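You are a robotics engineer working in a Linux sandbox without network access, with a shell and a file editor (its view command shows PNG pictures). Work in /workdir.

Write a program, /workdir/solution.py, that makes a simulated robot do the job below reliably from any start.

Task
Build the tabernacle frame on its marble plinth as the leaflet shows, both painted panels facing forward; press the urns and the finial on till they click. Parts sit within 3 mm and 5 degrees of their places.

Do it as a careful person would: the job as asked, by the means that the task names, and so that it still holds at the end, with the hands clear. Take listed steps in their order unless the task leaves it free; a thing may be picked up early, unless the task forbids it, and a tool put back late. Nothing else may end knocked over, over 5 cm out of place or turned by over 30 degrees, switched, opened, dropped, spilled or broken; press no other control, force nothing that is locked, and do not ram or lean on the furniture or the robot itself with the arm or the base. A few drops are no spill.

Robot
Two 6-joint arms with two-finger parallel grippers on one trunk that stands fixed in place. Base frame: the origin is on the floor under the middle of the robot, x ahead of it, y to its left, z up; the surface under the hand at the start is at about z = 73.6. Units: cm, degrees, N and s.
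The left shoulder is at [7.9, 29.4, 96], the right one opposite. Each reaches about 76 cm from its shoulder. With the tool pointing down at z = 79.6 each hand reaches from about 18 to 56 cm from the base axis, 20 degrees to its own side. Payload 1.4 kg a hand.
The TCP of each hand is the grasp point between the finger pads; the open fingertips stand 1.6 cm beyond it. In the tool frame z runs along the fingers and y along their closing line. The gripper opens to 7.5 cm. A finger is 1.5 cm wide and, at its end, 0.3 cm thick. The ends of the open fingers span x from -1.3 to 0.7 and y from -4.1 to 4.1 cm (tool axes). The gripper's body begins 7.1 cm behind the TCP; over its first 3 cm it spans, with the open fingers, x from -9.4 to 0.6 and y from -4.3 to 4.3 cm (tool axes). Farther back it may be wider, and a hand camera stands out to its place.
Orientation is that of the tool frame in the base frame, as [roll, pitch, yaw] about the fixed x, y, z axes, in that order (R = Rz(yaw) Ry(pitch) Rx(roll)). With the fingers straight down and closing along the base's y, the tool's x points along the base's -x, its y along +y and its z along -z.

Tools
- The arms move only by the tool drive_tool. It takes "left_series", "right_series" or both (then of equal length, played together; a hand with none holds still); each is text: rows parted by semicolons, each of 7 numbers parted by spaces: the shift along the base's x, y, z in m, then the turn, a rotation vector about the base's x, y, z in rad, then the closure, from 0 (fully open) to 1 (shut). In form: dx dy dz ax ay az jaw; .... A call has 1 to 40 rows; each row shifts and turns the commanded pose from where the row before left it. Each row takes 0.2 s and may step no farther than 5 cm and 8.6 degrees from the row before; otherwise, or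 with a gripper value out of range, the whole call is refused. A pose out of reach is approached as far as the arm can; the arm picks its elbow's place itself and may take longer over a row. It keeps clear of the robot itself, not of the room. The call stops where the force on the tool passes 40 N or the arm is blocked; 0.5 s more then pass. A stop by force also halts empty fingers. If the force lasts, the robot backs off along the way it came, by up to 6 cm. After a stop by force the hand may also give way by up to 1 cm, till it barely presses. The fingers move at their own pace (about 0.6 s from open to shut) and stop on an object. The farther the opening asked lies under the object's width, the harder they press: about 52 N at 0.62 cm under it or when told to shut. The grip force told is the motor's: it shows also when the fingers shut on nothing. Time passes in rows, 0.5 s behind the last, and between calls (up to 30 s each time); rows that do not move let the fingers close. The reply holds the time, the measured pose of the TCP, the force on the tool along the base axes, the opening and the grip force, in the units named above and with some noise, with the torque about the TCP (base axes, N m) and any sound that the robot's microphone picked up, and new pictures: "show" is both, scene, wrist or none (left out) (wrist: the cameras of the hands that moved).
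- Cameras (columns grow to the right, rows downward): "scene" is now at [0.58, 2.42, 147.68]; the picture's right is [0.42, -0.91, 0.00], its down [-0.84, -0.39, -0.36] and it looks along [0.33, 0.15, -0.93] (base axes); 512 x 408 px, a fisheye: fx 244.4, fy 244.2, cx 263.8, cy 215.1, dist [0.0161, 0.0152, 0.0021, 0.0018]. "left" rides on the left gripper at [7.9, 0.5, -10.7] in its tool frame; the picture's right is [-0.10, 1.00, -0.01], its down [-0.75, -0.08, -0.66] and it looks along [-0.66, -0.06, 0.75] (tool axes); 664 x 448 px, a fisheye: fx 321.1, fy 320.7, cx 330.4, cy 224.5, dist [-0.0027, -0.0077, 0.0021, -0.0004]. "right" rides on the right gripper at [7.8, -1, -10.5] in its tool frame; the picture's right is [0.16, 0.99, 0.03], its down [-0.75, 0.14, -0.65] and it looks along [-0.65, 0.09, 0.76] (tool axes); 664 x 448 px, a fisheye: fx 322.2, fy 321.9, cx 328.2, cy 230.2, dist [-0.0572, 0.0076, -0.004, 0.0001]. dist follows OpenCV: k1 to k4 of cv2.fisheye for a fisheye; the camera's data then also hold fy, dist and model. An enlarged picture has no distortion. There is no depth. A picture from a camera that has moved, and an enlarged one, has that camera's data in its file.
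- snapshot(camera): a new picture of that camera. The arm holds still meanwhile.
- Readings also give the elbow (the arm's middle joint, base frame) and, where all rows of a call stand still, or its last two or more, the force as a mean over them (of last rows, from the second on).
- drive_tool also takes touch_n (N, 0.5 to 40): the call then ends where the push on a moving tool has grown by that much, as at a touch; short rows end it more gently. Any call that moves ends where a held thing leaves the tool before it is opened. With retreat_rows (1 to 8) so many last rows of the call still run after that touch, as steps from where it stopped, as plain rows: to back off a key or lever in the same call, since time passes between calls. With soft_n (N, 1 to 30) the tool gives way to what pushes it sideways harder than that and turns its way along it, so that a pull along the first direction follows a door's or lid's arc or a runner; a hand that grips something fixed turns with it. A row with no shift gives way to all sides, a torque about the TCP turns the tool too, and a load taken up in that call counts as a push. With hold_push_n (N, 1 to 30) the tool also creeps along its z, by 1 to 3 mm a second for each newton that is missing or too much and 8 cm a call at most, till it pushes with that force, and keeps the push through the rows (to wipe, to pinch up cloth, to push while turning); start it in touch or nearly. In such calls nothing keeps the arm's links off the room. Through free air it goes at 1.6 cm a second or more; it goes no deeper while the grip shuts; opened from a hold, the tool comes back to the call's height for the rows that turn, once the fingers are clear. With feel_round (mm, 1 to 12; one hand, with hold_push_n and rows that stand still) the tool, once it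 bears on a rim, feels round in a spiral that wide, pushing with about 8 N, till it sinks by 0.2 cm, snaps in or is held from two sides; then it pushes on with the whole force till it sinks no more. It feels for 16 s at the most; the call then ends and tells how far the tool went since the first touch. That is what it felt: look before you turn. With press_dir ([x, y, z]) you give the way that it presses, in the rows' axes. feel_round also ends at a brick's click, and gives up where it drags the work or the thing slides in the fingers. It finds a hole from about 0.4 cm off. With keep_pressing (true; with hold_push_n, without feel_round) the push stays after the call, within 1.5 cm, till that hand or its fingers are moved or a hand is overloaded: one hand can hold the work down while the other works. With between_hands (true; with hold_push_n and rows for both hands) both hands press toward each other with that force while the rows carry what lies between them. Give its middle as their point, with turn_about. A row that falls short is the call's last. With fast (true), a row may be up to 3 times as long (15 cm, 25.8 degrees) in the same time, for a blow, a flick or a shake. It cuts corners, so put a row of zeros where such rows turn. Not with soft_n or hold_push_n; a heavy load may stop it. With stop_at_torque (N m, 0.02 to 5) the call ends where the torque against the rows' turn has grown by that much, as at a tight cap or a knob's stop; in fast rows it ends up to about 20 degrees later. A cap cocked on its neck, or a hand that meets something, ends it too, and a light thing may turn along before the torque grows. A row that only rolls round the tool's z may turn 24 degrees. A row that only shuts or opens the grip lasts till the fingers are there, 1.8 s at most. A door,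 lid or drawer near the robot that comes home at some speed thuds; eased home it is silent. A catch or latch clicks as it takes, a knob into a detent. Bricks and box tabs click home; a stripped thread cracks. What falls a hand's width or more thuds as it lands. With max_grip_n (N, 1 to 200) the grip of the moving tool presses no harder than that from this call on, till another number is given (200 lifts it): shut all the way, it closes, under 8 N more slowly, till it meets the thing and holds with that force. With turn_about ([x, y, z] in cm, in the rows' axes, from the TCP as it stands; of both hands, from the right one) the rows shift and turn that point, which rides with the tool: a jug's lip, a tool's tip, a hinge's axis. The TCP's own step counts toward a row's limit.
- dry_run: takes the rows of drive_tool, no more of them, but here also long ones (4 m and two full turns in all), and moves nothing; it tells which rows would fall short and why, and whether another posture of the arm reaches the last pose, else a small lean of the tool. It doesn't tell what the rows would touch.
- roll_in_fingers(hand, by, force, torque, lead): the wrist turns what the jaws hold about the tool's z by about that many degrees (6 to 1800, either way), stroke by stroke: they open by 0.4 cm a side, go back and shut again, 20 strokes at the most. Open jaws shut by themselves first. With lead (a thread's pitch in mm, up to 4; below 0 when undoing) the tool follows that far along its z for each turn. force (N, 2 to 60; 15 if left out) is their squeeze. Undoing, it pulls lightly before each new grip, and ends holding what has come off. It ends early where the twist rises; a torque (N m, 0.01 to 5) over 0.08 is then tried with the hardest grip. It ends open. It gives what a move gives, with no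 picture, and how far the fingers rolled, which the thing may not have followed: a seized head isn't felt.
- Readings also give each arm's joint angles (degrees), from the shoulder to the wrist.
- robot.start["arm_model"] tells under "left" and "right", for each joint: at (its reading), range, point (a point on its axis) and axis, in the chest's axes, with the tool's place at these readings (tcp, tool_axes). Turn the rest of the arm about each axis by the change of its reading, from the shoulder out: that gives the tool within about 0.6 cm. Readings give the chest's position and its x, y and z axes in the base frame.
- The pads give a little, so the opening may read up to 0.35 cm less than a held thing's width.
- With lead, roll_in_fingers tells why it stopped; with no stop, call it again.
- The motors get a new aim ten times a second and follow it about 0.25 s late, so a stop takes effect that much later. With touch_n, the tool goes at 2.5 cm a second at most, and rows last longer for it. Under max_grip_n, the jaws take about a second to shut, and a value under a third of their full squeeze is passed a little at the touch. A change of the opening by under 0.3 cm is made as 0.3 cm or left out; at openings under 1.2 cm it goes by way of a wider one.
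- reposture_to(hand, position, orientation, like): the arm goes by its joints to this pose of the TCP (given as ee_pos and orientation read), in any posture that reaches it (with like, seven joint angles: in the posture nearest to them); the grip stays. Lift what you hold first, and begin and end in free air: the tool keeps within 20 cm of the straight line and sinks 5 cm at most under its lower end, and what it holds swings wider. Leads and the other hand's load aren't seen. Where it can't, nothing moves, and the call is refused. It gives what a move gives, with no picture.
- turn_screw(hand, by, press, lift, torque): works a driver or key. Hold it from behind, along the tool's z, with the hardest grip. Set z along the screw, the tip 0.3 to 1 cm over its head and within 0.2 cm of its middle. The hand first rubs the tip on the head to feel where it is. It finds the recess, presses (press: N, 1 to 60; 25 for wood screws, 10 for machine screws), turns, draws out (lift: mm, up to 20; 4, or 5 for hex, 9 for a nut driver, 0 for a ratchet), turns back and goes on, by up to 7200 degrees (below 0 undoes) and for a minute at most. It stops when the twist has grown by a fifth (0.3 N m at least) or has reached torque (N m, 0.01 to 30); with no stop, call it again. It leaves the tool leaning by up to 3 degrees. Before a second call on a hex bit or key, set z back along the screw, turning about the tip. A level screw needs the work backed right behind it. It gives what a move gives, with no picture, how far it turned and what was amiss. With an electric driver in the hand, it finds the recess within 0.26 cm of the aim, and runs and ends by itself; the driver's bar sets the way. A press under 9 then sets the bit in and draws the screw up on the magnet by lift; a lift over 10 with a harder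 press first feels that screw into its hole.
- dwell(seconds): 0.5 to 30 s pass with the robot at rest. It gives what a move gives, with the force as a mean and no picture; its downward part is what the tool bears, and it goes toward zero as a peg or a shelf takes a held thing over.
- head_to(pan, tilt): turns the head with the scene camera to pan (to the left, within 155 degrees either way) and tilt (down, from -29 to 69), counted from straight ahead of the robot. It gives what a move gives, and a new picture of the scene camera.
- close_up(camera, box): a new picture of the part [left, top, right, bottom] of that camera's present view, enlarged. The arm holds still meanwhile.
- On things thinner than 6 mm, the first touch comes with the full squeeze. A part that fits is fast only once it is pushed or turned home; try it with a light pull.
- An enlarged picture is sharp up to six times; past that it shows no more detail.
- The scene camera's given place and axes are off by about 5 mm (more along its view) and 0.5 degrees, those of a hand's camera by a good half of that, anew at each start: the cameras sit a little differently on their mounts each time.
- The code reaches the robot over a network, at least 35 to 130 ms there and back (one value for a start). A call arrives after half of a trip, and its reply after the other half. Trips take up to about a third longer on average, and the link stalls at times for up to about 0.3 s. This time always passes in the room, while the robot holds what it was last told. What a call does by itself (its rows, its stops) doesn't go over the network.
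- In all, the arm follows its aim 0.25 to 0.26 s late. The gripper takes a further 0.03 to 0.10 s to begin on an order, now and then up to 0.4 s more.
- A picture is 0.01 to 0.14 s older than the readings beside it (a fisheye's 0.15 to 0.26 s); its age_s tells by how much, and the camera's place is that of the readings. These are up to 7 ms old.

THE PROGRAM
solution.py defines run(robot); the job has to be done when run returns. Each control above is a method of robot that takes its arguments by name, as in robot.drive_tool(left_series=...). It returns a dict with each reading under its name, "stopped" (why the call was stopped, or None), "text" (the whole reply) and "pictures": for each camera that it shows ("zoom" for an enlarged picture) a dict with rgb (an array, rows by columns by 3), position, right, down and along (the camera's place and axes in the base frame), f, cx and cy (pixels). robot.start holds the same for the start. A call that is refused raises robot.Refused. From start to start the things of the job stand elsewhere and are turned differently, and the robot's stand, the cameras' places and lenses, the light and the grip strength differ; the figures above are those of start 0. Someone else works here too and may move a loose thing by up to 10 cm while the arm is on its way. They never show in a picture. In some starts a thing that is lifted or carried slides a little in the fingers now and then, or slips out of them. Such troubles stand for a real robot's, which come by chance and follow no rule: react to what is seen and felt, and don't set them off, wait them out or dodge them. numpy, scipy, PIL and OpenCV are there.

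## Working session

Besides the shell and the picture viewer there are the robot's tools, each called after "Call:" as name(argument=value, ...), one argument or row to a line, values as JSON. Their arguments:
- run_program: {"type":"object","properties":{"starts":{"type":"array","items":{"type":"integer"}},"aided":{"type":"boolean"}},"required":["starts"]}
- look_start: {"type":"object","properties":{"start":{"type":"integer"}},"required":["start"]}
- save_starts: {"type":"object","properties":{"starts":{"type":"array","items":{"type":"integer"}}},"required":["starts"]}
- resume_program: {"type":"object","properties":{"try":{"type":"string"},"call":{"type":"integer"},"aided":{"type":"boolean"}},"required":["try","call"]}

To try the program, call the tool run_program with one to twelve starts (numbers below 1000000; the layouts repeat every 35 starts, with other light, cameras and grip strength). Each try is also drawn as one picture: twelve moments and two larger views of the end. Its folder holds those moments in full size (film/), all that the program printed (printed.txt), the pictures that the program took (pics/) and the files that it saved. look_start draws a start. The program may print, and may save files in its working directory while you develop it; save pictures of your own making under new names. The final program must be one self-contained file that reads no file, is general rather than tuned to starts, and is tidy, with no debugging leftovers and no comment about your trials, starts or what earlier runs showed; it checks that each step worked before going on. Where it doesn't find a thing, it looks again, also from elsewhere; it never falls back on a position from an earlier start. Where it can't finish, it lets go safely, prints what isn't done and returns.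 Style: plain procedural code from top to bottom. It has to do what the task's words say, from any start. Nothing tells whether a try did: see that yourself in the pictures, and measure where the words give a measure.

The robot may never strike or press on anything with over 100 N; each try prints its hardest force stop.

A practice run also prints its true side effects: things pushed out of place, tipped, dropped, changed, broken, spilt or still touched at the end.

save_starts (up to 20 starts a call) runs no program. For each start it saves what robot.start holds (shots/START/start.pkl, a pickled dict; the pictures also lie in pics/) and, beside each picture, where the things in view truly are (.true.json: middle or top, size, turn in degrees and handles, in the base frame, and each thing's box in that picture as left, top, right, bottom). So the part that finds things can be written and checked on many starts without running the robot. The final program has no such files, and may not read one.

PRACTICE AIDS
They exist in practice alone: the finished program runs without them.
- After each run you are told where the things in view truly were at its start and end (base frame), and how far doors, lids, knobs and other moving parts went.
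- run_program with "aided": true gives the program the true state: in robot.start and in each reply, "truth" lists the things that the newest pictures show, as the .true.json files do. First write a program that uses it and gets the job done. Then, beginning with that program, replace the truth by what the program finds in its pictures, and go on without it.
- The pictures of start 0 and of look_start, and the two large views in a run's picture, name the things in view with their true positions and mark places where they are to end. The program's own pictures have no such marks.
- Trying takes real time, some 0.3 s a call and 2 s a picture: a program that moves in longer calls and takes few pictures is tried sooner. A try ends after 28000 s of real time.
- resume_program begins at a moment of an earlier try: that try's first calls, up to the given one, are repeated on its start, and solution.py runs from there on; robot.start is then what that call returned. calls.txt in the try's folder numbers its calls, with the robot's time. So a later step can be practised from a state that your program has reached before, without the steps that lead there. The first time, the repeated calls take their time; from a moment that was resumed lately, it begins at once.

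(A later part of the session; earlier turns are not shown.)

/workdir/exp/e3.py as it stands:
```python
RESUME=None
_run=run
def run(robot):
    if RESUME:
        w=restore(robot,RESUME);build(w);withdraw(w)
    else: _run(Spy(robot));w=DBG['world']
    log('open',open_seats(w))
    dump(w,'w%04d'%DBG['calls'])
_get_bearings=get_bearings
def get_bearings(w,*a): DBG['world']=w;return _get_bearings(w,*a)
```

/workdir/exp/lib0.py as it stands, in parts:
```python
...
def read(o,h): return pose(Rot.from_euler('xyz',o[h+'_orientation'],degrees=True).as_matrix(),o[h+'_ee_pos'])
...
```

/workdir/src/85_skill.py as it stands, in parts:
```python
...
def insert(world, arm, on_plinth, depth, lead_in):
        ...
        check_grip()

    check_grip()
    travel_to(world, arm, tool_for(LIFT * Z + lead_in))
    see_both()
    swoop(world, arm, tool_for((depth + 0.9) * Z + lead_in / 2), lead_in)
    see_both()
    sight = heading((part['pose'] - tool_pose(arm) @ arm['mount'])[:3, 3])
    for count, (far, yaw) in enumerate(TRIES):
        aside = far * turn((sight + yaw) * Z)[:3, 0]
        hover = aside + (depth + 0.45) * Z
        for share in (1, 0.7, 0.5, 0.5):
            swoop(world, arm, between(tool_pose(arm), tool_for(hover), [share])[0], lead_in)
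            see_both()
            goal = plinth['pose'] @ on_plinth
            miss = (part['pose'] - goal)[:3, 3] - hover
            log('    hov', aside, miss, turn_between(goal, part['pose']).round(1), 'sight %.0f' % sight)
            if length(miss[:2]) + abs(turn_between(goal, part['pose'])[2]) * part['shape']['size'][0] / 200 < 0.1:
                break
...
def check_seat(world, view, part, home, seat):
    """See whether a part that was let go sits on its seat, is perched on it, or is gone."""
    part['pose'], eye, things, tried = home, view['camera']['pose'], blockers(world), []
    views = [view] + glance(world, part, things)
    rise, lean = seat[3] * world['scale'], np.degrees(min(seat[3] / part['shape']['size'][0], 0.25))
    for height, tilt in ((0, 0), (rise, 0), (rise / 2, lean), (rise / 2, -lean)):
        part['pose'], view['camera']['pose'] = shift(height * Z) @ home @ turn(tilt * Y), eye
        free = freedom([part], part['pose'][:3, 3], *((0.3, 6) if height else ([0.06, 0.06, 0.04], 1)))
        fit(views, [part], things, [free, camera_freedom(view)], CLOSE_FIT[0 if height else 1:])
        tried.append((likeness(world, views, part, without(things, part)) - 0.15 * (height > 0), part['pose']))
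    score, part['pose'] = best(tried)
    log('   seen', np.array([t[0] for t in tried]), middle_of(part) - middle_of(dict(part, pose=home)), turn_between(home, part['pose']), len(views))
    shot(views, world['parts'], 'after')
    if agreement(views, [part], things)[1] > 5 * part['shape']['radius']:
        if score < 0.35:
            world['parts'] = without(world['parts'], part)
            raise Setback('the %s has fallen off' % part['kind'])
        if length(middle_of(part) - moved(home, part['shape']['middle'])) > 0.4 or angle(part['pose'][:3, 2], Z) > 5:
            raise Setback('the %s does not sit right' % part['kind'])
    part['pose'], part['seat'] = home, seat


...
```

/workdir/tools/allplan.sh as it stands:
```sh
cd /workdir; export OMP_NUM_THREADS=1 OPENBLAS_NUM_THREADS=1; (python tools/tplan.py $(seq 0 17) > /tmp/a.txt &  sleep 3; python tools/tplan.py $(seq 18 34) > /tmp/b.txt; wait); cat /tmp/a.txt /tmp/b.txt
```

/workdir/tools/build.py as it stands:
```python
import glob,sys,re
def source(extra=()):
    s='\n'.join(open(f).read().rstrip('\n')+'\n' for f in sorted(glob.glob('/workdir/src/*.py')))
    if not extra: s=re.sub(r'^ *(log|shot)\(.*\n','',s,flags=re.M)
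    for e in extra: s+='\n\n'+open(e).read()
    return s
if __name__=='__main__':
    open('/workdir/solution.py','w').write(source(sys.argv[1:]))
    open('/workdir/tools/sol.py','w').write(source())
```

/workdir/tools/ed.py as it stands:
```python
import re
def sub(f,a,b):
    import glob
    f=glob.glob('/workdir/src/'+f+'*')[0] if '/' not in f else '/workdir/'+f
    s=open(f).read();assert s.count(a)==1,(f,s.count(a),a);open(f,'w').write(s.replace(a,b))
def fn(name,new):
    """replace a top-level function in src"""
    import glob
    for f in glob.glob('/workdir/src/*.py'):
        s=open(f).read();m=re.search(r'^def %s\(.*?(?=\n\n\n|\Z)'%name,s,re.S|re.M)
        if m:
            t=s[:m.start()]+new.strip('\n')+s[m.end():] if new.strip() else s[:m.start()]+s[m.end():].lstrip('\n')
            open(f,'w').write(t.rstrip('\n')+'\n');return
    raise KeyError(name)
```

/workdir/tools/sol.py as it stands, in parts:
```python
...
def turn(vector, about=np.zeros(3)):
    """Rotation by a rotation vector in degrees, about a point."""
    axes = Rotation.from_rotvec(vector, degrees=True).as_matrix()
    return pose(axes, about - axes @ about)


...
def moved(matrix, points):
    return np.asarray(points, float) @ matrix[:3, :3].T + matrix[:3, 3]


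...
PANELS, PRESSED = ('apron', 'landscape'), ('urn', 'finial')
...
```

```bash
cd /workdir/tools; cat > e.py <<'EOF'
from ed import *
import re
s=open('/workdir/src/85_skill.py').read()
s=re.sub(r"# Where to try a part.*\nTRIES = .*\n","""# Where to try a part on its seat: how far along the line of sight, where the camera is least sure, and across it.
TRIES = [(0, 0), (0.16, 0), (0, 0.15), (-0.16, 0), (0, -0.15), (0.32, 0), (0.16, 0.16), (0.16, -0.16), (-0.32, 0),
         (-0.16, 0.16), (-0.16, -0.16), (0, 0.3), (0, -0.3)]
""",s)
open('/workdir/src/85_skill.py','w').write(s)
sub('85',"""    for count, (far, yaw) in enumerate(TRIES):
        aside = far * turn((sight + yaw) * Z)[:3, 0]
""","""    for count, (along, across) in enumerate(TRIES):
        aside = moved(turn(sight * Z), [along + 0.08 * (part['kind'] in PRESSED), across, 0])
""")
sub('85',"- 0.15 * (height > 0)","- 0.2 * (height > 0)")
EOF
python e.py; cd ..; python tools/build.py exp/dbg.py exp/e3.py; timeout 550 bash tools/allplan.sh
```

```text
 0: l3 l2 rp7 l2 l5 r5 l2 r2 r+l1 l5 r4 l2 l3 l/11 - l10 - 6s
 1: l2 l2 r4 l2 l4 rp/31 l3 r3 l5 l4 r5 l3 l3 l4 - r5 - 8s
 2: l4 l3 rp7 l1 l5 r4 r2 r1 r2 l7 - l2 l2 l/7 - l9 r+l4 8s
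 3: l/+r3 r4 r2 l+r2 r6 r5 r3 r2 r3 r5 r2 l+r3 l+r3 lp16 - l8 - 6s
 4: l3 l2 r2 l2 l4 l5 l2 r2 r2 l6 r3 l3 l7 l/14 - r+l5 - 8s
 5: l2 l2 l3 l1 l4 l5 l2 r3 l6 l2 l3 l2 l2 l/13 - r7 - 5s
 6: l/12 l3 lp10 l1 r6 r6 r2 r2 r+l2 l2 l5 l2 l3 l/15 - l5 - 5s
 7: r+l2 l2 r2 l3 r6 r5 r4 r1 r2 l11 - r5 l+r4 l+r5 - r6 r5 6s
 8: l/+r4 l2 r3 l2 l4 r5 r3 r2 r7 r10 r7 l5 l5 l5 - r+l3 - 6s
 9: l/12 l3 r3 l1 r7 r7 r3 r1 r+l2 l3 l2 l3 l3 l6 - r9 - 4s
10: l3 l2 l2 l1 r+l4 rp28 l3 r3 r6 l6 r+r4 l+r8 lp13 lp18 - l5 - 11s
11: l2 l2 l2 l1 l4 r7 l1 l2 l6 r+l2 r+l2 l2 l2 l3 - l12 - 4s
12: r7 r3 r4 r1 r5 rp14 r1 r1 r+r2 r3 r2 r4 l6 r5 - l/19 - 5s
13: l/9 l2 r3 l2 l5 (land)r+rp/33 r3 r2 l/6 l3 l3 l3 l3 l4 - r+r6 - 8s
14: l2 l2 l2 l10 l4 l6 l1 l2 l+l2 l2 l/9 l2 l3 lp16 - r+l7 - 7s
15: l//20 l2 l3 l3 l5 r7 r3 r3 r+l1 r7 r10 l2 l3 l5 - r6 - 5s
16: (capi)l+l+r2 r3 r4 l1 l4 r4 r2 r1 r2 l2 r2 l4 l5 l4 - r10 - 5s
17: r+r2 r2 rp/20 l2 l5 r6 r2 r2 r+l2 r7 r7 l4 l5 l5 - r6 - 6s
18: l3 l2 r2 l1 l4 r8 r3 r1 r2 l3 r3 l3 l4 l4 - r+l4 - 7s
19: l5 r4 r4 l1 l4 r4 r1 r1 r1 l2 r2 l2 l2 l3 - l/18 - 5s
20: l/15 r4 rp9 l1 l4 r9 r3 l3 r+l1 l2 r+l2 l2 lp15 l5 - r/18 - 5s
21: l7 l3 r2 l1 l5 rp/25 r2 r2 r2 r4 r2 l6 l4 l8 - r12 - 8s
22: l6 l2 r2 l1 l5 l5 l3 r1 r+l1 r+l2 r7 l3 l4 l6 - r5 - 7s
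23: l//+l3 rp9 pedestal-PICK l2 l5 r6 r4 r3 r+l5 l7 r/12 lp23 lp14 lp16 - r+l4 - 9s
24: l3 l2 l2 l3 l5 r7 l3 r2 r+l1 l3 r7 l3 l3 l5 - r+l4 - 7s
25: l/12 l2 rp8 l2 l6 r5 l3 r3 r+r4 l6 r3 l+r4 r8 lp16 - r15 - 6s
26: (urn)l+l/6 l2 l2 l5 l6 - l2 l2 l+l3 l3 l9 l6 l5 l8 - l4 l6 6s
27: l/6 l2 - l2 l5 l6 l3 r2 r/+l2 l3 r8 l3 l4 lp16 - r7 r+r5 8s
28: l2 l2 r3 l1 l6 r9 l2 r2 r3 l6 r3 l7 l+r5 l+r6 - l/16 - 5s
29: l3 l4 rp8 l1 l4 r5 l3 r2 r+l1 r+l2 r4 l2 l7 l3 - r10 - 5s
30: l/13 r4 r2 l2 r6 rp/20 r2 r1 r2 l3 l4 l4 l4 l/14 - r11 - 4s
31: l/+l2 l2 r2 l2 l5 (land)r/+r6 r3 r1 r3 l7 r3 l8 l+r4 lp17 - l10 - 8s
32: r+r2 r3 rp6 r2 r5 r5 r2 r1 r2 l4 r5 l4 l5 lp16 - l6 - 4s
33: (urn)r+l/+l2 l2 r6 l3 l5 l6 l3 r3 r6 l7 r8 lp23 l+lp13 lp16 - r8 - 6s
34: l5 l3 r3 l6 l4 r5 l3 r2 l4 l2 - l2 l3 l3 - r7 r9 4s
```

Call:
run_program(
  starts=[20,21,22,24,25,26,27,28,30,31,32,33],
  aided=true,
)

```text
start 20: the program ran to its end; ended at 1927 s after 899 calls; force stops 0; side effects: none; picture: runs/033_start20/film.png
truly, at the start (base frame, cm): marble plinth middle [45.4, 15.0, 75.6], turned -2.0 degrees; blue pedestal middle [55.6, -33.3, 76.5], turned 71.0 degrees; column base middle [32.5, 1.7, 75.0], turned -11.0 degrees; red column middle [52.3, -13.5, 79.6], turned -124.0 degrees; column capital middle [69.2, -20.0, 74.9], turned -54.0 degrees; blue pedestal middle [44.5, -33.0, 76.5], turned 21.0 degrees; column base middle [32.7, -35.0, 75.3], turned 15.0 degrees; red column middle [52.1, -19.7, 79.6], turned 139.0 degrees; column capital middle [37.4, -11.7, 74.9], turned 93.0 degrees; blue apron panel middle [61.7, 10.4, 75.8], turned 87.0 degrees; gilt sill middle [36.9, 41.1, 74.7], turned -104.0 degrees; landscape panel middle [61.8, -20.2, 80.2], turned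 -144.0 degrees; blue frieze middle [50.8, 36.4, 76.0], turned 81.0 degrees; gilt cornice middle [59.8, 42.7, 75.0], turned -89.0 degrees; gilt pediment middle [71.1, 37.0, 76.2], turned -6.0 degrees; gilt urn middle [28.4, -21.4, 74.4], turned 158.0 degrees
truly, at the end (base frame, cm): marble plinth middle [45.4, 15.0, 75.6], turned -2.0 degrees; column base middle [38.5, 15.2, 81.1], turned -29.0 degrees; red column middle [38.5, 15.2, 86.9], turned 124.0 degrees; gilt sill middle [45.5, 14.9, 79.4], turned 177.0 degrees; landscape panel middle [45.6, 14.9, 85.3], turned -3.0 degrees; gilt cornice middle [45.6, 14.9, 94.4], turned 178.0 degrees; gilt pediment middle [45.7, 14.9, 96.6], turned -2.0 degrees; gilt urn middle [37.8, 15.2, 96.1], turned 101.0 degrees; gilt urn middle [53.3, 14.5, 96.1], turned 86.0 degrees; red finial middle [45.7, 14.9, 99.3], turned 118.0 degrees

start 21: the program ran to its end; ended at 1964 s after 878 calls; force stops 0; side effects: none; picture: runs/033_start21/film.png
truly, at the start (base frame, cm): marble plinth middle [39.3, 4.0, 76.4], turned -107.0 degrees; blue pedestal middle [36.2, -9.5, 77.3], turned 172.0 degrees; column base middle [51.7, 9.8, 76.1], turned -101.0 degrees; red column middle [49.7, -24.0, 80.4], turned 50.0 degrees; column capital middle [31.9, -30.0, 75.7], turned -127.0 degrees; blue pedestal middle [30.2, -13.8, 77.3], turned -119.0 degrees; column base middle [66.2, -30.3, 76.1], turned 53.0 degrees; red column middle [50.1, -30.4, 80.4], turned 169.0 degrees; column capital middle [55.2, -35.0, 75.7], turned -51.0 degrees; blue apron panel middle [55.6, 3.8, 76.6], turned 93.0 degrees; gilt sill middle [28.2, 36.6, 75.5], turned 89.0 degrees; landscape panel middle [57.3, -28.8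, 81.0], turned -180.0 degrees; blue frieze middle [33.9, 18.3, 76.8], turned 174.0 degrees; gilt cornice middle [47.4, 29.4, 75.8], turned 93.0 degrees; gilt pediment middle [54.8, 40.6, 77.0], turned -117.0 degrees; gilt urn middle [58.0, -38.4, 76.0], turned 130.0 degrees
truly, at the end (base frame, cm): marble plinth middle [39.3, 4.0, 76.4], turned -108.0 degrees; column base middle [41.4, 10.7, 81.8], turned -119.0 degrees; red column middle [41.4, 10.7, 87.6], turned 8.0 degrees; column base middle [37.2, -2.6, 81.8], turned 110.0 degrees; red column middle [37.3, -2.6, 87.6], turned 62.0 degrees; gilt sill middle [39.3, 4.1, 80.1], turned -107.0 degrees; landscape panel middle [39.3, 4.1, 86.0], turned -107.0 degrees; blue frieze middle [39.3, 4.0, 94.0], turned 73.0 degrees; gilt cornice middle [39.3, 4.0, 95.0], turned -107.0 degrees; gilt pediment middle [39.3, 3.9, 97.2], turned 73.0 degrees; gilt urn middle [37.1, -3.3, 96.8], turned -107.0 degrees; gilt urn middle [41.6, 11.4, 96.8], turned 88.0 degrees; red finial middle [39.3, 3.9, 99.8], turned -122.0 degrees

start 22: the program did not end by itself; ended at 13 s after 12 calls; force stops 0; side effects: none; picture: runs/033_start22/film.png
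truly, at the start (base frame, cm): marble plinth middle [39.0, 11.3, 77.2], turned -84.0 degrees; blue pedestal middle [29.6, 4.5, 78.0], turned 6.0 degrees; column base middle [37.0, -13.2, 76.8], turned -73.0 degrees; red column middle [48.0, -11.9, 81.3], turned 111.0 degrees; column capital middle [65.3, -12.1, 76.4], turned 126.0 degrees; blue pedestal middle [33.0, -36.1, 78.0], turned 70.0 degrees; column base middle [29.5, -15.0, 76.8], turned 95.0 degrees; red column middle [48.8, -23.4, 81.3], turned -25.0 degrees; column capital middle [45.7, -30.3, 76.4], turned -101.0 degrees; blue apron panel middle [51.0, 13.2, 77.3], turned 98.0 degrees; gilt sill middle [46.6, 45.7, 76.2], turned -37.0 degrees; landscape panel middle [55.3, -20.7, 82.0], turned 57.0 degrees; blue frieze middle [33.5, 37.8, 77.6], turned -85.0 degrees; gilt cornice middle [27.2, 28.7, 76.5], turned 97.0 degrees; gilt pediment middle [47.2, 11.9, 77.8], turned 98.0 degrees; gilt urn middle [29.6, -0.7, 76.7], turned -43.0 degrees
truly, at the end (base frame, cm): marble plinth middle [39.0, 11.3, 77.2], turned -84.0 degrees; blue pedestal middle [29.6, 4.5, 78.0], turned 6.0 degrees; column base middle [37.0, -13.2, 76.8], turned -73.0 degrees; red column middle [48.0, -11.9, 81.3], turned 111.0 degrees; column capital middle [65.3, -12.1, 76.4], turned 126.0 degrees; blue pedestal middle [33.0, -36.1, 78.0], turned 70.0 degrees; column base middle [29.5, -15.0, 76.8], turned 95.0 degrees; red column middle [48.8, -23.4, 81.3], turned -25.0 degrees; column capital middle [45.7, -30.3, 76.4], turned -101.0 degrees; blue apron panel middle [51.0, 13.2, 77.3], turned 98.0 degrees; gilt sill middle [46.6, 45.7, 76.2], turned -37.0 degrees; landscape panel middle [55.3, -20.7, 82.0], turned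 57.0 degrees; blue frieze middle [33.5, 37.8, 77.6], turned -85.0 degrees; gilt cornice middle [27.2, 28.7, 76.5], turned 97.0 degrees; gilt pediment middle [47.2, 11.9, 77.8], turned 98.0 degrees; gilt urn middle [29.6, -0.7, 76.7], turned -43.0 degrees

start 24: the program did not end by itself; ended at 12 s after 12 calls; force stops 0; side effects: none; picture: runs/033_start24/film.png
truly, at the start (base frame, cm): marble plinth middle [46.3, 14.6, 76.2], turned 91.0 degrees; blue pedestal middle [26.9, 8.6, 77.1], turned 162.0 degrees; column base middle [29.4, -16.7, 75.9], turned 10.0 degrees; red column middle [48.5, -11.9, 80.3], turned -147.0 degrees; column capital middle [28.7, 13.2, 75.5], turned 73.0 degrees; blue pedestal middle [30.3, -2.3, 77.1], turned -152.0 degrees; column base middle [63.9, -24.9, 75.9], turned -115.0 degrees; red column middle [50.0, -23.0, 80.3], turned -116.0 degrees; column capital middle [35.8, -26.7, 75.5], turned -33.0 degrees; blue apron panel middle [54.2, 12.7, 76.4], turned 96.0 degrees; gilt sill middle [29.3, 35.4, 75.3], turned 95.0 degrees; landscape panel middle [59.6, -18.2, 81.0], turned 7.0 degrees; blue frieze middle [36.3, 28.5, 76.7], turned 100.0 degrees; gilt cornice middle [42.7, 36.9, 75.6], turned 99.0 degrees; gilt pediment middle [53.3, 42.4, 76.9], turned -69.0 degrees; gilt urn middle [44.1, -36.3, 75.8], turned -56.0 degrees
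truly, at the end (base frame, cm): marble plinth middle [46.3, 14.6, 76.2], turned 91.0 degrees; blue pedestal middle [26.9, 8.6, 77.1], turned 162.0 degrees; column base middle [29.4, -16.7, 75.9], turned 10.0 degrees; red column middle [48.5, -11.9, 80.3], turned -147.0 degrees; column capital middle [28.7, 13.2, 75.5], turned 73.0 degrees; blue pedestal middle [30.3, -2.3, 77.1], turned -152.0 degrees; column base middle [63.9, -24.9, 75.9], turned -115.0 degrees; red column middle [50.0, -23.0, 80.3], turned -116.0 degrees; column capital middle [35.8, -26.7, 75.5], turned -33.0 degrees; blue apron panel middle [54.2, 12.7, 76.4], turned 96.0 degrees; gilt sill middle [29.3, 35.4, 75.3], turned 95.0 degrees; landscape panel middle [59.6, -18.2, 81.0], turned 7.0 degrees; blue frieze middle [36.3, 28.5, 76.7], turned 100.0 degrees; gilt cornice middle [42.7, 36.9, 75.6], turned 99.0 degrees; gilt pediment middle [53.3, 42.4, 76.9], turned -69.0 degrees; gilt urn middle [44.1, -36.3, 75.8], turned -56.0 degrees

start 25: the program ran to its end; ended at 647 s after 333 calls; force stops 0; side effects: none; picture: runs/033_start25/film.png
truly, at the start (base frame, cm): marble plinth middle [49.2, 8.4, 76.7], turned -113.0 degrees; blue pedestal middle [58.8, -19.9, 77.6], turned -9.0 degrees; column base middle [49.6, -35.0, 76.4], turned 53.0 degrees; red column middle [45.6, -18.9, 80.7], turned -49.0 degrees; column capital middle [39.6, 9.2, 75.9], turned 165.0 degrees; blue pedestal middle [38.9, -1.9, 77.6], turned 118.0 degrees; column base middle [29.3, -22.6, 76.4], turned 10.0 degrees; red column middle [46.3, -24.5, 80.7], turned 81.0 degrees; column capital middle [59.5, -33.0, 75.9], turned 161.0 degrees; blue apron panel middle [58.5, 5.6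, 76.9], turned 83.0 degrees; gilt sill middle [54.9, 34.2, 75.7], turned -94.0 degrees; landscape panel middle [54.0, -26.6, 81.4], turned -24.0 degrees; blue frieze middle [46.8, 32.8, 77.1], turned 84.0 degrees; gilt cornice middle [36.3, 36.0, 76.0], turned 71.0 degrees; gilt pediment middle [66.5, 35.1, 77.3], turned -68.0 degrees; gilt urn middle [28.3, -30.2, 76.3], turned -83.0 degrees
truly, at the end (base frame, cm): marble plinth middle [49.2, 8.4, 76.7], turned -113.0 degrees; blue pedestal middle [46.3, 1.8, 79.5], turned 67.0 degrees; column base middle [49.6, -35.0, 76.4], turned 53.0 degrees; red column middle [45.6, -18.9, 80.7], turned -49.0 degrees; column capital middle [39.6, 9.2, 75.9], turned 165.0 degrees; blue pedestal middle [52.0, 14.9, 79.5], turned -23.0 degrees; column base middle [29.3, -22.6, 76.4], turned 10.0 degrees; red column middle [46.3, -24.5, 80.7], turned 81.0 degrees; column capital middle [59.5, -33.0, 75.9], turned 161.0 degrees; blue apron panel middle [49.2, 8.5, 78.5], turned -113.0 degrees; gilt sill middle [56.3, 5.2, 76.6], turned 67.0 degrees; landscape panel middle [54.0, -26.6, 81.4], turned -24.0 degrees; blue frieze middle [46.8, 32.8, 77.1], turned 84.0 degrees; gilt cornice middle [36.3, 36.0, 76.0], turned 71.0 degrees; gilt pediment middle [66.5, 35.1, 77.3], turned -68.0 degrees; gilt urn middle [28.3, -30.2, 76.3], turned -83.0 degrees

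start 26: the program crashed; ended at 1577 s after 651 calls; force stops 0; side effects: none; picture: runs/033_start26/film.png
truly, at the start (base frame, cm): marble plinth middle [46.1, 19.2, 76.8], turned -83.0 degrees; blue pedestal middle [38.9, 6.8, 77.6], turned -46.0 degrees; column base middle [26.5, -22.1, 76.4], turned -160.0 degrees; red column middle [47.5, -4.3, 80.8], turned 104.0 degrees; column capital middle [36.6, 18.4, 76.0], turned 173.0 degrees; blue pedestal middle [42.6, 3.0, 77.6], turned 46.0 degrees; red column middle [46.6, -10.5, 80.8], turned 39.0 degrees; column capital middle [41.1, -22.0, 76.0], turned 167.0 degrees; blue apron panel middle [57.9, 19.1, 76.9], turned 85.0 degrees; gilt sill middle [55.3, 45.7, 75.8], turned -96.0 degrees; landscape panel middle [55.5, -11.9, 81.4], turned 85.0 degrees; blue frieze middle [44.4, 46.1, 77.2], turned 82.0 degrees; gilt cornice middle [38.4, 51.9, 76.1], turned 87.0 degrees; gilt pediment middle [61.8, 47.8, 77.4], turned -110.0 degrees; gilt urn middle [51.5, -9.7, 76.4], turned 137.0 degrees; gilt urn middle [50.4, 6.1, 76.4], turned 103.0 degrees
truly, at the end (base frame, cm): marble plinth middle [46.1, 19.2, 76.8], turned -83.0 degrees; blue pedestal middle [45.3, 26.2, 79.5], turned -84.0 degrees; column base middle [44.5, 25.5, 83.0], turned -114.0 degrees; red column middle [39.6, 24.0, 85.7], turned -127.0 degrees; column capital middle [36.2, 23.0, 87.6], turned 108.0 degrees; column base middle [42.9, 11.1, 77.4], turned -112.0 degrees; red column middle [36.8, 13.0, 76.4], turned -121.0 degrees; column capital middle [32.1, 15.8, 76.7], turned 154.0 degrees; gilt sill middle [46.2, 19.2, 80.5], turned 96.0 degrees; landscape panel middle [46.2, 19.2, 86.5], turned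 -83.0 degrees; blue frieze middle [30.3, 21.5, 83.0], turned -166.0 degrees; gilt cornice middle [29.5, 21.3, 83.5], turned -166.0 degrees; gilt pediment middle [27.1, 22.2, 84.8], turned 12.0 degrees; gilt urn middle [31.9, 21.9, 91.1], turned 119.0 degrees; gilt urn middle [50.1, 6.0, 76.3], turned 177.0 degrees; red finial middle [25.0, 23.4, 86.0], turned 63.0 degrees
Traceback (most recent call last):
  File "solution.py", line 2371, in run
    else: _run(Spy(robot));w=DBG['world']
          ~~~~^^^^^^^^^^^^
  File "solution.py", line 2277, in run
    build(world)
    ~~~~~^^^^^^^
  File "solution.py", line 2256, in build
    unsure = not attempt(carry_on, world, unsure or last_look)
                 ~~~~~~~^^^^^^^^^^^^^^^^^^^^^^^^^^^^^^^^^^^^^^
  File "solution.py", line 2230, in attempt
    step(*arguments)
    ~~~~^^^^^^^^^^^^
  File "solution.py", line 2240, in carry_on
    take_stock(world)
    ~~~~~~~~~~^^^^^^^
  File "solution.py", line 1803, in take_stock
    if frame and not see_frame(world, view, CLOSE_FIT):
                     ~~~~~~~~~^^^^^^^^^^^^^^^^^^^^^^^^
  File "solution.py", line 1751, in see_frame
    free = freedom(frame, middle_of(the_plinth(world)), [spreads[0], spreads[0], 0.001], [0.01, 0.01, 4 * spreads[0]])
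                                    ~~~~~~~~~~^^^^^^^
  File "solution.py", line 1741, in the_plinth
    return next(part for part in world['parts'] if part['kind'] == 'plinth')
StopIteration

start 27: the program ran to its end; ended at 1551 s after 721 calls; force stops 0; side effects: none; picture: runs/033_start27/film.png
truly, at the start (base frame, cm): marble plinth middle [46.9, 13.5, 76.5], turned -71.0 degrees; blue pedestal middle [34.5, 4.3, 77.3], turned 2.0 degrees; column base middle [30.0, 3.4, 75.7], turned -58.0 degrees; red column middle [54.2, -10.2, 80.5], turned 149.0 degrees; column capital middle [38.4, 27.6, 75.7], turned -35.0 degrees; column base middle [31.7, -21.7, 75.8], turned -175.0 degrees; red column middle [52.4, -16.7, 80.5], turned 172.0 degrees; column capital middle [57.1, -29.6, 75.7], turned 152.0 degrees; blue apron panel middle [58.9, 15.0, 76.6], turned 93.0 degrees; gilt sill middle [30.7, 38.3, 75.5], turned 91.0 degrees; landscape panel middle [61.2, -16.1, 81.1], turned -86.0 degrees; blue frieze middle [41.9, 41.1, 76.9], turned 92.0 degrees; gilt cornice middle [51.0, 39.0, 75.8], turned -95.0 degrees; gilt pediment middle [61.6, 49.0, 77.1], turned 92.0 degrees; gilt urn middle [38.4, -25.1, 76.0], turned -19.0 degrees; gilt urn middle [68.3, -15.6, 76.0], turned -91.0 degrees
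truly, at the end (base frame, cm): marble plinth middle [46.9, 13.5, 76.5], turned -71.0 degrees; red column middle [44.6, 20.1, 87.8], turned 177.0 degrees; red column middle [49.3, 6.7, 87.8], turned -172.0 degrees; gilt sill middle [46.9, 13.4, 80.2], turned -71.0 degrees; landscape panel middle [47.0, 13.4, 86.2], turned -71.0 degrees; blue frieze middle [46.9, 13.3, 94.4], turned -71.0 degrees; gilt cornice middle [46.9, 13.4, 95.4], turned 109.0 degrees; gilt pediment middle [46.9, 13.4, 97.6], turned -71.0 degrees; gilt urn middle [44.4, 20.7, 97.2], turned -176.0 degrees; gilt urn middle [49.5, 6.0, 97.2], turned 95.0 degrees; red finial middle [46.9, 13.4, 100.3], turned -137.0 degrees

start 28: the program ran to its end; ended at 1574 s after 711 calls; force stops 0; side effects: none; picture: runs/033_start28/film.png
truly, at the start (base frame, cm): marble plinth middle [43.8, 17.0, 76.1], turned -108.0 degrees; blue pedestal middle [42.9, -28.6, 76.9], turned 144.0 degrees; column base middle [35.2, 12.0, 75.8], turned -20.0 degrees; red column middle [48.0, -9.3, 80.0], turned 102.0 degrees; column capital middle [35.6, 19.3, 75.3], turned 75.0 degrees; blue pedestal middle [27.2, 14.5, 76.9], turned -108.0 degrees; column base middle [33.0, -35.5, 75.5], turned -70.0 degrees; red column middle [47.9, -18.6, 80.0], turned -169.0 degrees; column capital middle [51.5, -5.3, 75.3], turned 91.0 degrees; blue apron panel middle [54.3, 14.4, 76.3], turned 90.0 degrees; gilt sill middle [30.9, 31.5, 75.2], turned 84.0 degrees; landscape panel middle [56.4, -14.8, 80.7], turned -146.0 degrees; blue frieze middle [39.5, 42.0, 76.5], turned 98.0 degrees; gilt cornice middle [48.1, 38.7, 75.4], turned -90.0 degrees; gilt pediment middle [57.8, 48.5, 76.7],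 turned -96.0 degrees; gilt urn middle [31.8, -25.4, 75.7], turned 145.0 degrees
truly, at the end (base frame, cm): marble plinth middle [43.8, 17.0, 76.1], turned -108.0 degrees; column base middle [46.0, 23.7, 81.5], turned -12.0 degrees; red column middle [46.0, 23.7, 87.3], turned 134.0 degrees; column base middle [41.7, 10.4, 81.5], turned 44.0 degrees; red column middle [41.8, 10.4, 87.3], turned 86.0 degrees; gilt sill middle [43.9, 17.1, 79.8], turned 72.0 degrees; landscape panel middle [43.9, 17.1, 85.7], turned -107.0 degrees; blue frieze middle [43.9, 17.0, 93.8], turned 72.0 degrees; gilt cornice middle [43.9, 17.0, 94.7], turned -108.0 degrees; gilt pediment middle [43.9, 17.0, 96.9], turned -108.0 degrees; gilt urn middle [41.5, 9.7, 96.5], turned -138.0 degrees; gilt urn middle [46.3, 24.4, 96.5], turned -33.0 degrees; red finial middle [43.9, 17.0, 99.6], turned -139.0 degrees

start 30: the simulator could not run this start; take another

start 31: the program ran to its end; ended at 1931 s after 894 calls; force stops 0; side effects: none; picture: runs/033_start31/film.png
truly, at the start (base frame, cm): marble plinth middle [47.2, 3.5, 76.3], turned -103.0 degrees; blue pedestal middle [34.9, -7.5, 77.2], turned -112.0 degrees; column base middle [63.1, -31.8, 76.0], turned 99.0 degrees; red column middle [49.6, -21.4, 80.5], turned -151.0 degrees; column capital middle [41.1, -13.9, 75.5], turned -5.0 degrees; blue pedestal middle [35.9, -35.2, 77.2], turned 70.0 degrees; column base middle [31.1, 6.6, 76.0], turned 172.0 degrees; red column middle [48.0, -28.7, 80.5], turned 76.0 degrees; column capital middle [49.1, -10.7, 75.5], turned -80.0 degrees; blue apron panel middle [59.4, 4.0, 76.5], turned 87.0 degrees; gilt sill middle [35.7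, 38.0, 75.3], turned -81.0 degrees; landscape panel middle [58.2, -28.5, 81.2], turned 87.0 degrees; blue frieze middle [45.4, 33.6, 76.8], turned 91.0 degrees; gilt cornice middle [54.6, 32.8, 75.6], turned 74.0 degrees; gilt pediment middle [68.0, 29.9, 77.0], turned 20.0 degrees; gilt urn middle [24.6, -10.3, 75.0], turned 121.0 degrees
truly, at the end (base frame, cm): marble plinth middle [47.2, 3.5, 76.3], turned -103.0 degrees; blue pedestal middle [48.9, 10.7, 79.2], turned 77.0 degrees; column base middle [45.6, -3.7, 82.1], turned 113.0 degrees; red column middle [48.9, 10.7, 88.1], turned -87.0 degrees; column capital middle [48.9, 10.8, 92.2], turned -13.0 degrees; column base middle [48.9, 10.7, 82.1], turned 127.0 degrees; red column middle [45.6, -3.7, 88.1], turned -93.0 degrees; gilt sill middle [47.2, 3.6, 80.2], turned 77.0 degrees; landscape panel middle [47.2, 3.5, 86.5], turned -103.0 degrees; blue frieze middle [47.3, 3.6, 95.0], turned 77.0 degrees; gilt cornice middle [47.3, 3.5, 96.0], turned -103.0 degrees; gilt pediment middle [47.3, 3.5, 98.4], turned 77.0 degrees; gilt urn middle [49.0, 11.5, 97.9], turned -74.0 degrees; gilt urn middle [45.5, -4.4, 97.9], turned -118.0 degrees; red finial middle [47.3, 3.5, 101.2], turned 123.0 degrees

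start 32: the program ran to its end; ended at 1196 s after 485 calls; force stops 0; side effects: none; picture: runs/033_start32/film.png
truly, at the start (base frame, cm): marble plinth middle [46.8, -5.0, 76.5], turned -87.0 degrees; blue pedestal middle [34.3, -46.4, 77.4], turned 100.0 degrees; column base middle [37.4, -21.9, 76.2], turned 120.0 degrees; red column middle [45.7, -31.3, 80.5], turned 86.0 degrees; column capital middle [28.6, -29.9, 75.8], turned 98.0 degrees; blue pedestal middle [52.9, -42.7, 77.4], turned -44.0 degrees; column base middle [37.2, -1.8, 76.2], turned 160.0 degrees; red column middle [44.1, -38.3, 80.5], turned -140.0 degrees; column capital middle [54.9, -19.6, 75.8], turned 94.0 degrees; blue apron panel middle [54.3, -2.4, 76.7], turned 74.0 degrees; gilt sill middle [32.1, 7.8, 75.6], turned -99.0 degrees; landscape panel middle [52.8, -36.7, 81.2], turned 156.0 degrees; blue frieze middle [37.5, 32.4, 76.9], turned -117.0 degrees; gilt cornice middle [50.6, 31.8, 75.9], turned -148.0 degrees; gilt pediment middle [61.2, 27.0, 77.1], turned -90.0 degrees; gilt urn middle [32.5, -8.1, 76.1], turned -124.0 degrees
truly, at the end (base frame, cm): marble plinth middle [46.8, -5.0, 76.5], turned -87.0 degrees; column base middle [47.2, -12.0, 82.0], turned 46.0 degrees; red column middle [46.6, 2.0, 87.8], turned 147.0 degrees; column capital middle [28.6, -29.9, 75.8], turned 98.0 degrees; column base middle [46.6, 2.0, 82.0], turned 20.0 degrees; red column middle [47.2, -12.0, 87.8], turned -131.0 degrees; column capital middle [54.9, -19.6, 75.8], turned 94.0 degrees; gilt sill middle [46.9, -5.0, 80.3], turned -88.0 degrees; landscape panel middle [46.9, -5.0, 86.2], turned -88.0 degrees; blue frieze middle [37.5, 32.4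, 76.9], turned -117.0 degrees; gilt cornice middle [50.6, 31.8, 75.9], turned -148.0 degrees; gilt pediment middle [61.2, 27.0, 77.1], turned -90.0 degrees; gilt urn middle [32.5, -8.1, 76.1], turned -124.0 degrees; gilt urn middle [29.0, -23.5, 76.1], turned -39.0 degrees; red finial middle [53.7, 5.6, 76.0], turned -117.0 degrees

start 33: the program did not end by itself; ended at 12 s after 12 calls; force stops 0; side effects: none; picture: runs/033_start33/film.png
truly, at the start (base frame, cm): marble plinth middle [52.9, 8.4, 76.5], turned -93.0 degrees; blue pedestal middle [36.4, -23.2, 77.4], turned 53.0 degrees; column base middle [37.6, 0.7, 76.1], turned 8.0 degrees; red column middle [49.6, -15.5, 80.6], turned 127.0 degrees; column capital middle [44.6, -39.7, 75.7], turned -130.0 degrees; blue pedestal middle [30.6, -14.9, 77.4], turned -42.0 degrees; column base middle [32.2, -3.5, 76.1], turned -112.0 degrees; red column middle [51.8, -25.4, 80.6], turned -116.0 degrees; column capital middle [35.5, 20.0, 75.7], turned 167.0 degrees; blue apron panel middle [59.3, 9.8, 76.7], turned 89.0 degrees; gilt sill middle [54.5, 42.8, 75.5], turned 67.0 degrees; landscape panel middle [60.4, -23.0, 81.3], turned -172.0 degrees; blue frieze middle [43.7, 37.5, 76.9], turned 79.0 degrees; gilt cornice middle [35.1, 40.4, 75.8], turned -87.0 degrees; gilt pediment middle [68.3, 40.7, 77.1], turned 107.0 degrees; gilt urn middle [58.4, -5.0, 76.1], turned 127.0 degrees
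truly, at the end (base frame, cm): marble plinth middle [52.9, 8.4, 76.5], turned -93.0 degrees; blue pedestal middle [36.4, -23.2, 77.4], turned 53.0 degrees; column base middle [37.6, 0.7, 76.1], turned 8.0 degrees; red column middle [49.6, -15.5, 80.6], turned 127.0 degrees; column capital middle [44.6, -39.7, 75.7], turned -130.0 degrees; blue pedestal middle [30.6, -14.9, 77.4], turned -42.0 degrees; column base middle [32.2, -3.5, 76.1], turned -112.0 degrees; red column middle [51.8, -25.4, 80.6], turned -116.0 degrees; column capital middle [35.5, 20.0, 75.7], turned 167.0 degrees; blue apron panel middle [59.3, 9.8, 76.7], turned 89.0 degrees; gilt sill middle [54.5, 42.8, 75.5], turned 67.0 degrees; landscape panel middle [60.4, -23.0, 81.3], turned -172.0 degrees; blue frieze middle [43.7, 37.5, 76.9], turned 79.0 degrees; gilt cornice middle [35.1, 40.4, 75.8], turned -87.0 degrees; gilt pediment middle [68.3, 40.7, 77.1], turned 107.0 degrees; gilt urn middle [58.4, -5.0, 76.1], turned 127.0 degrees
```

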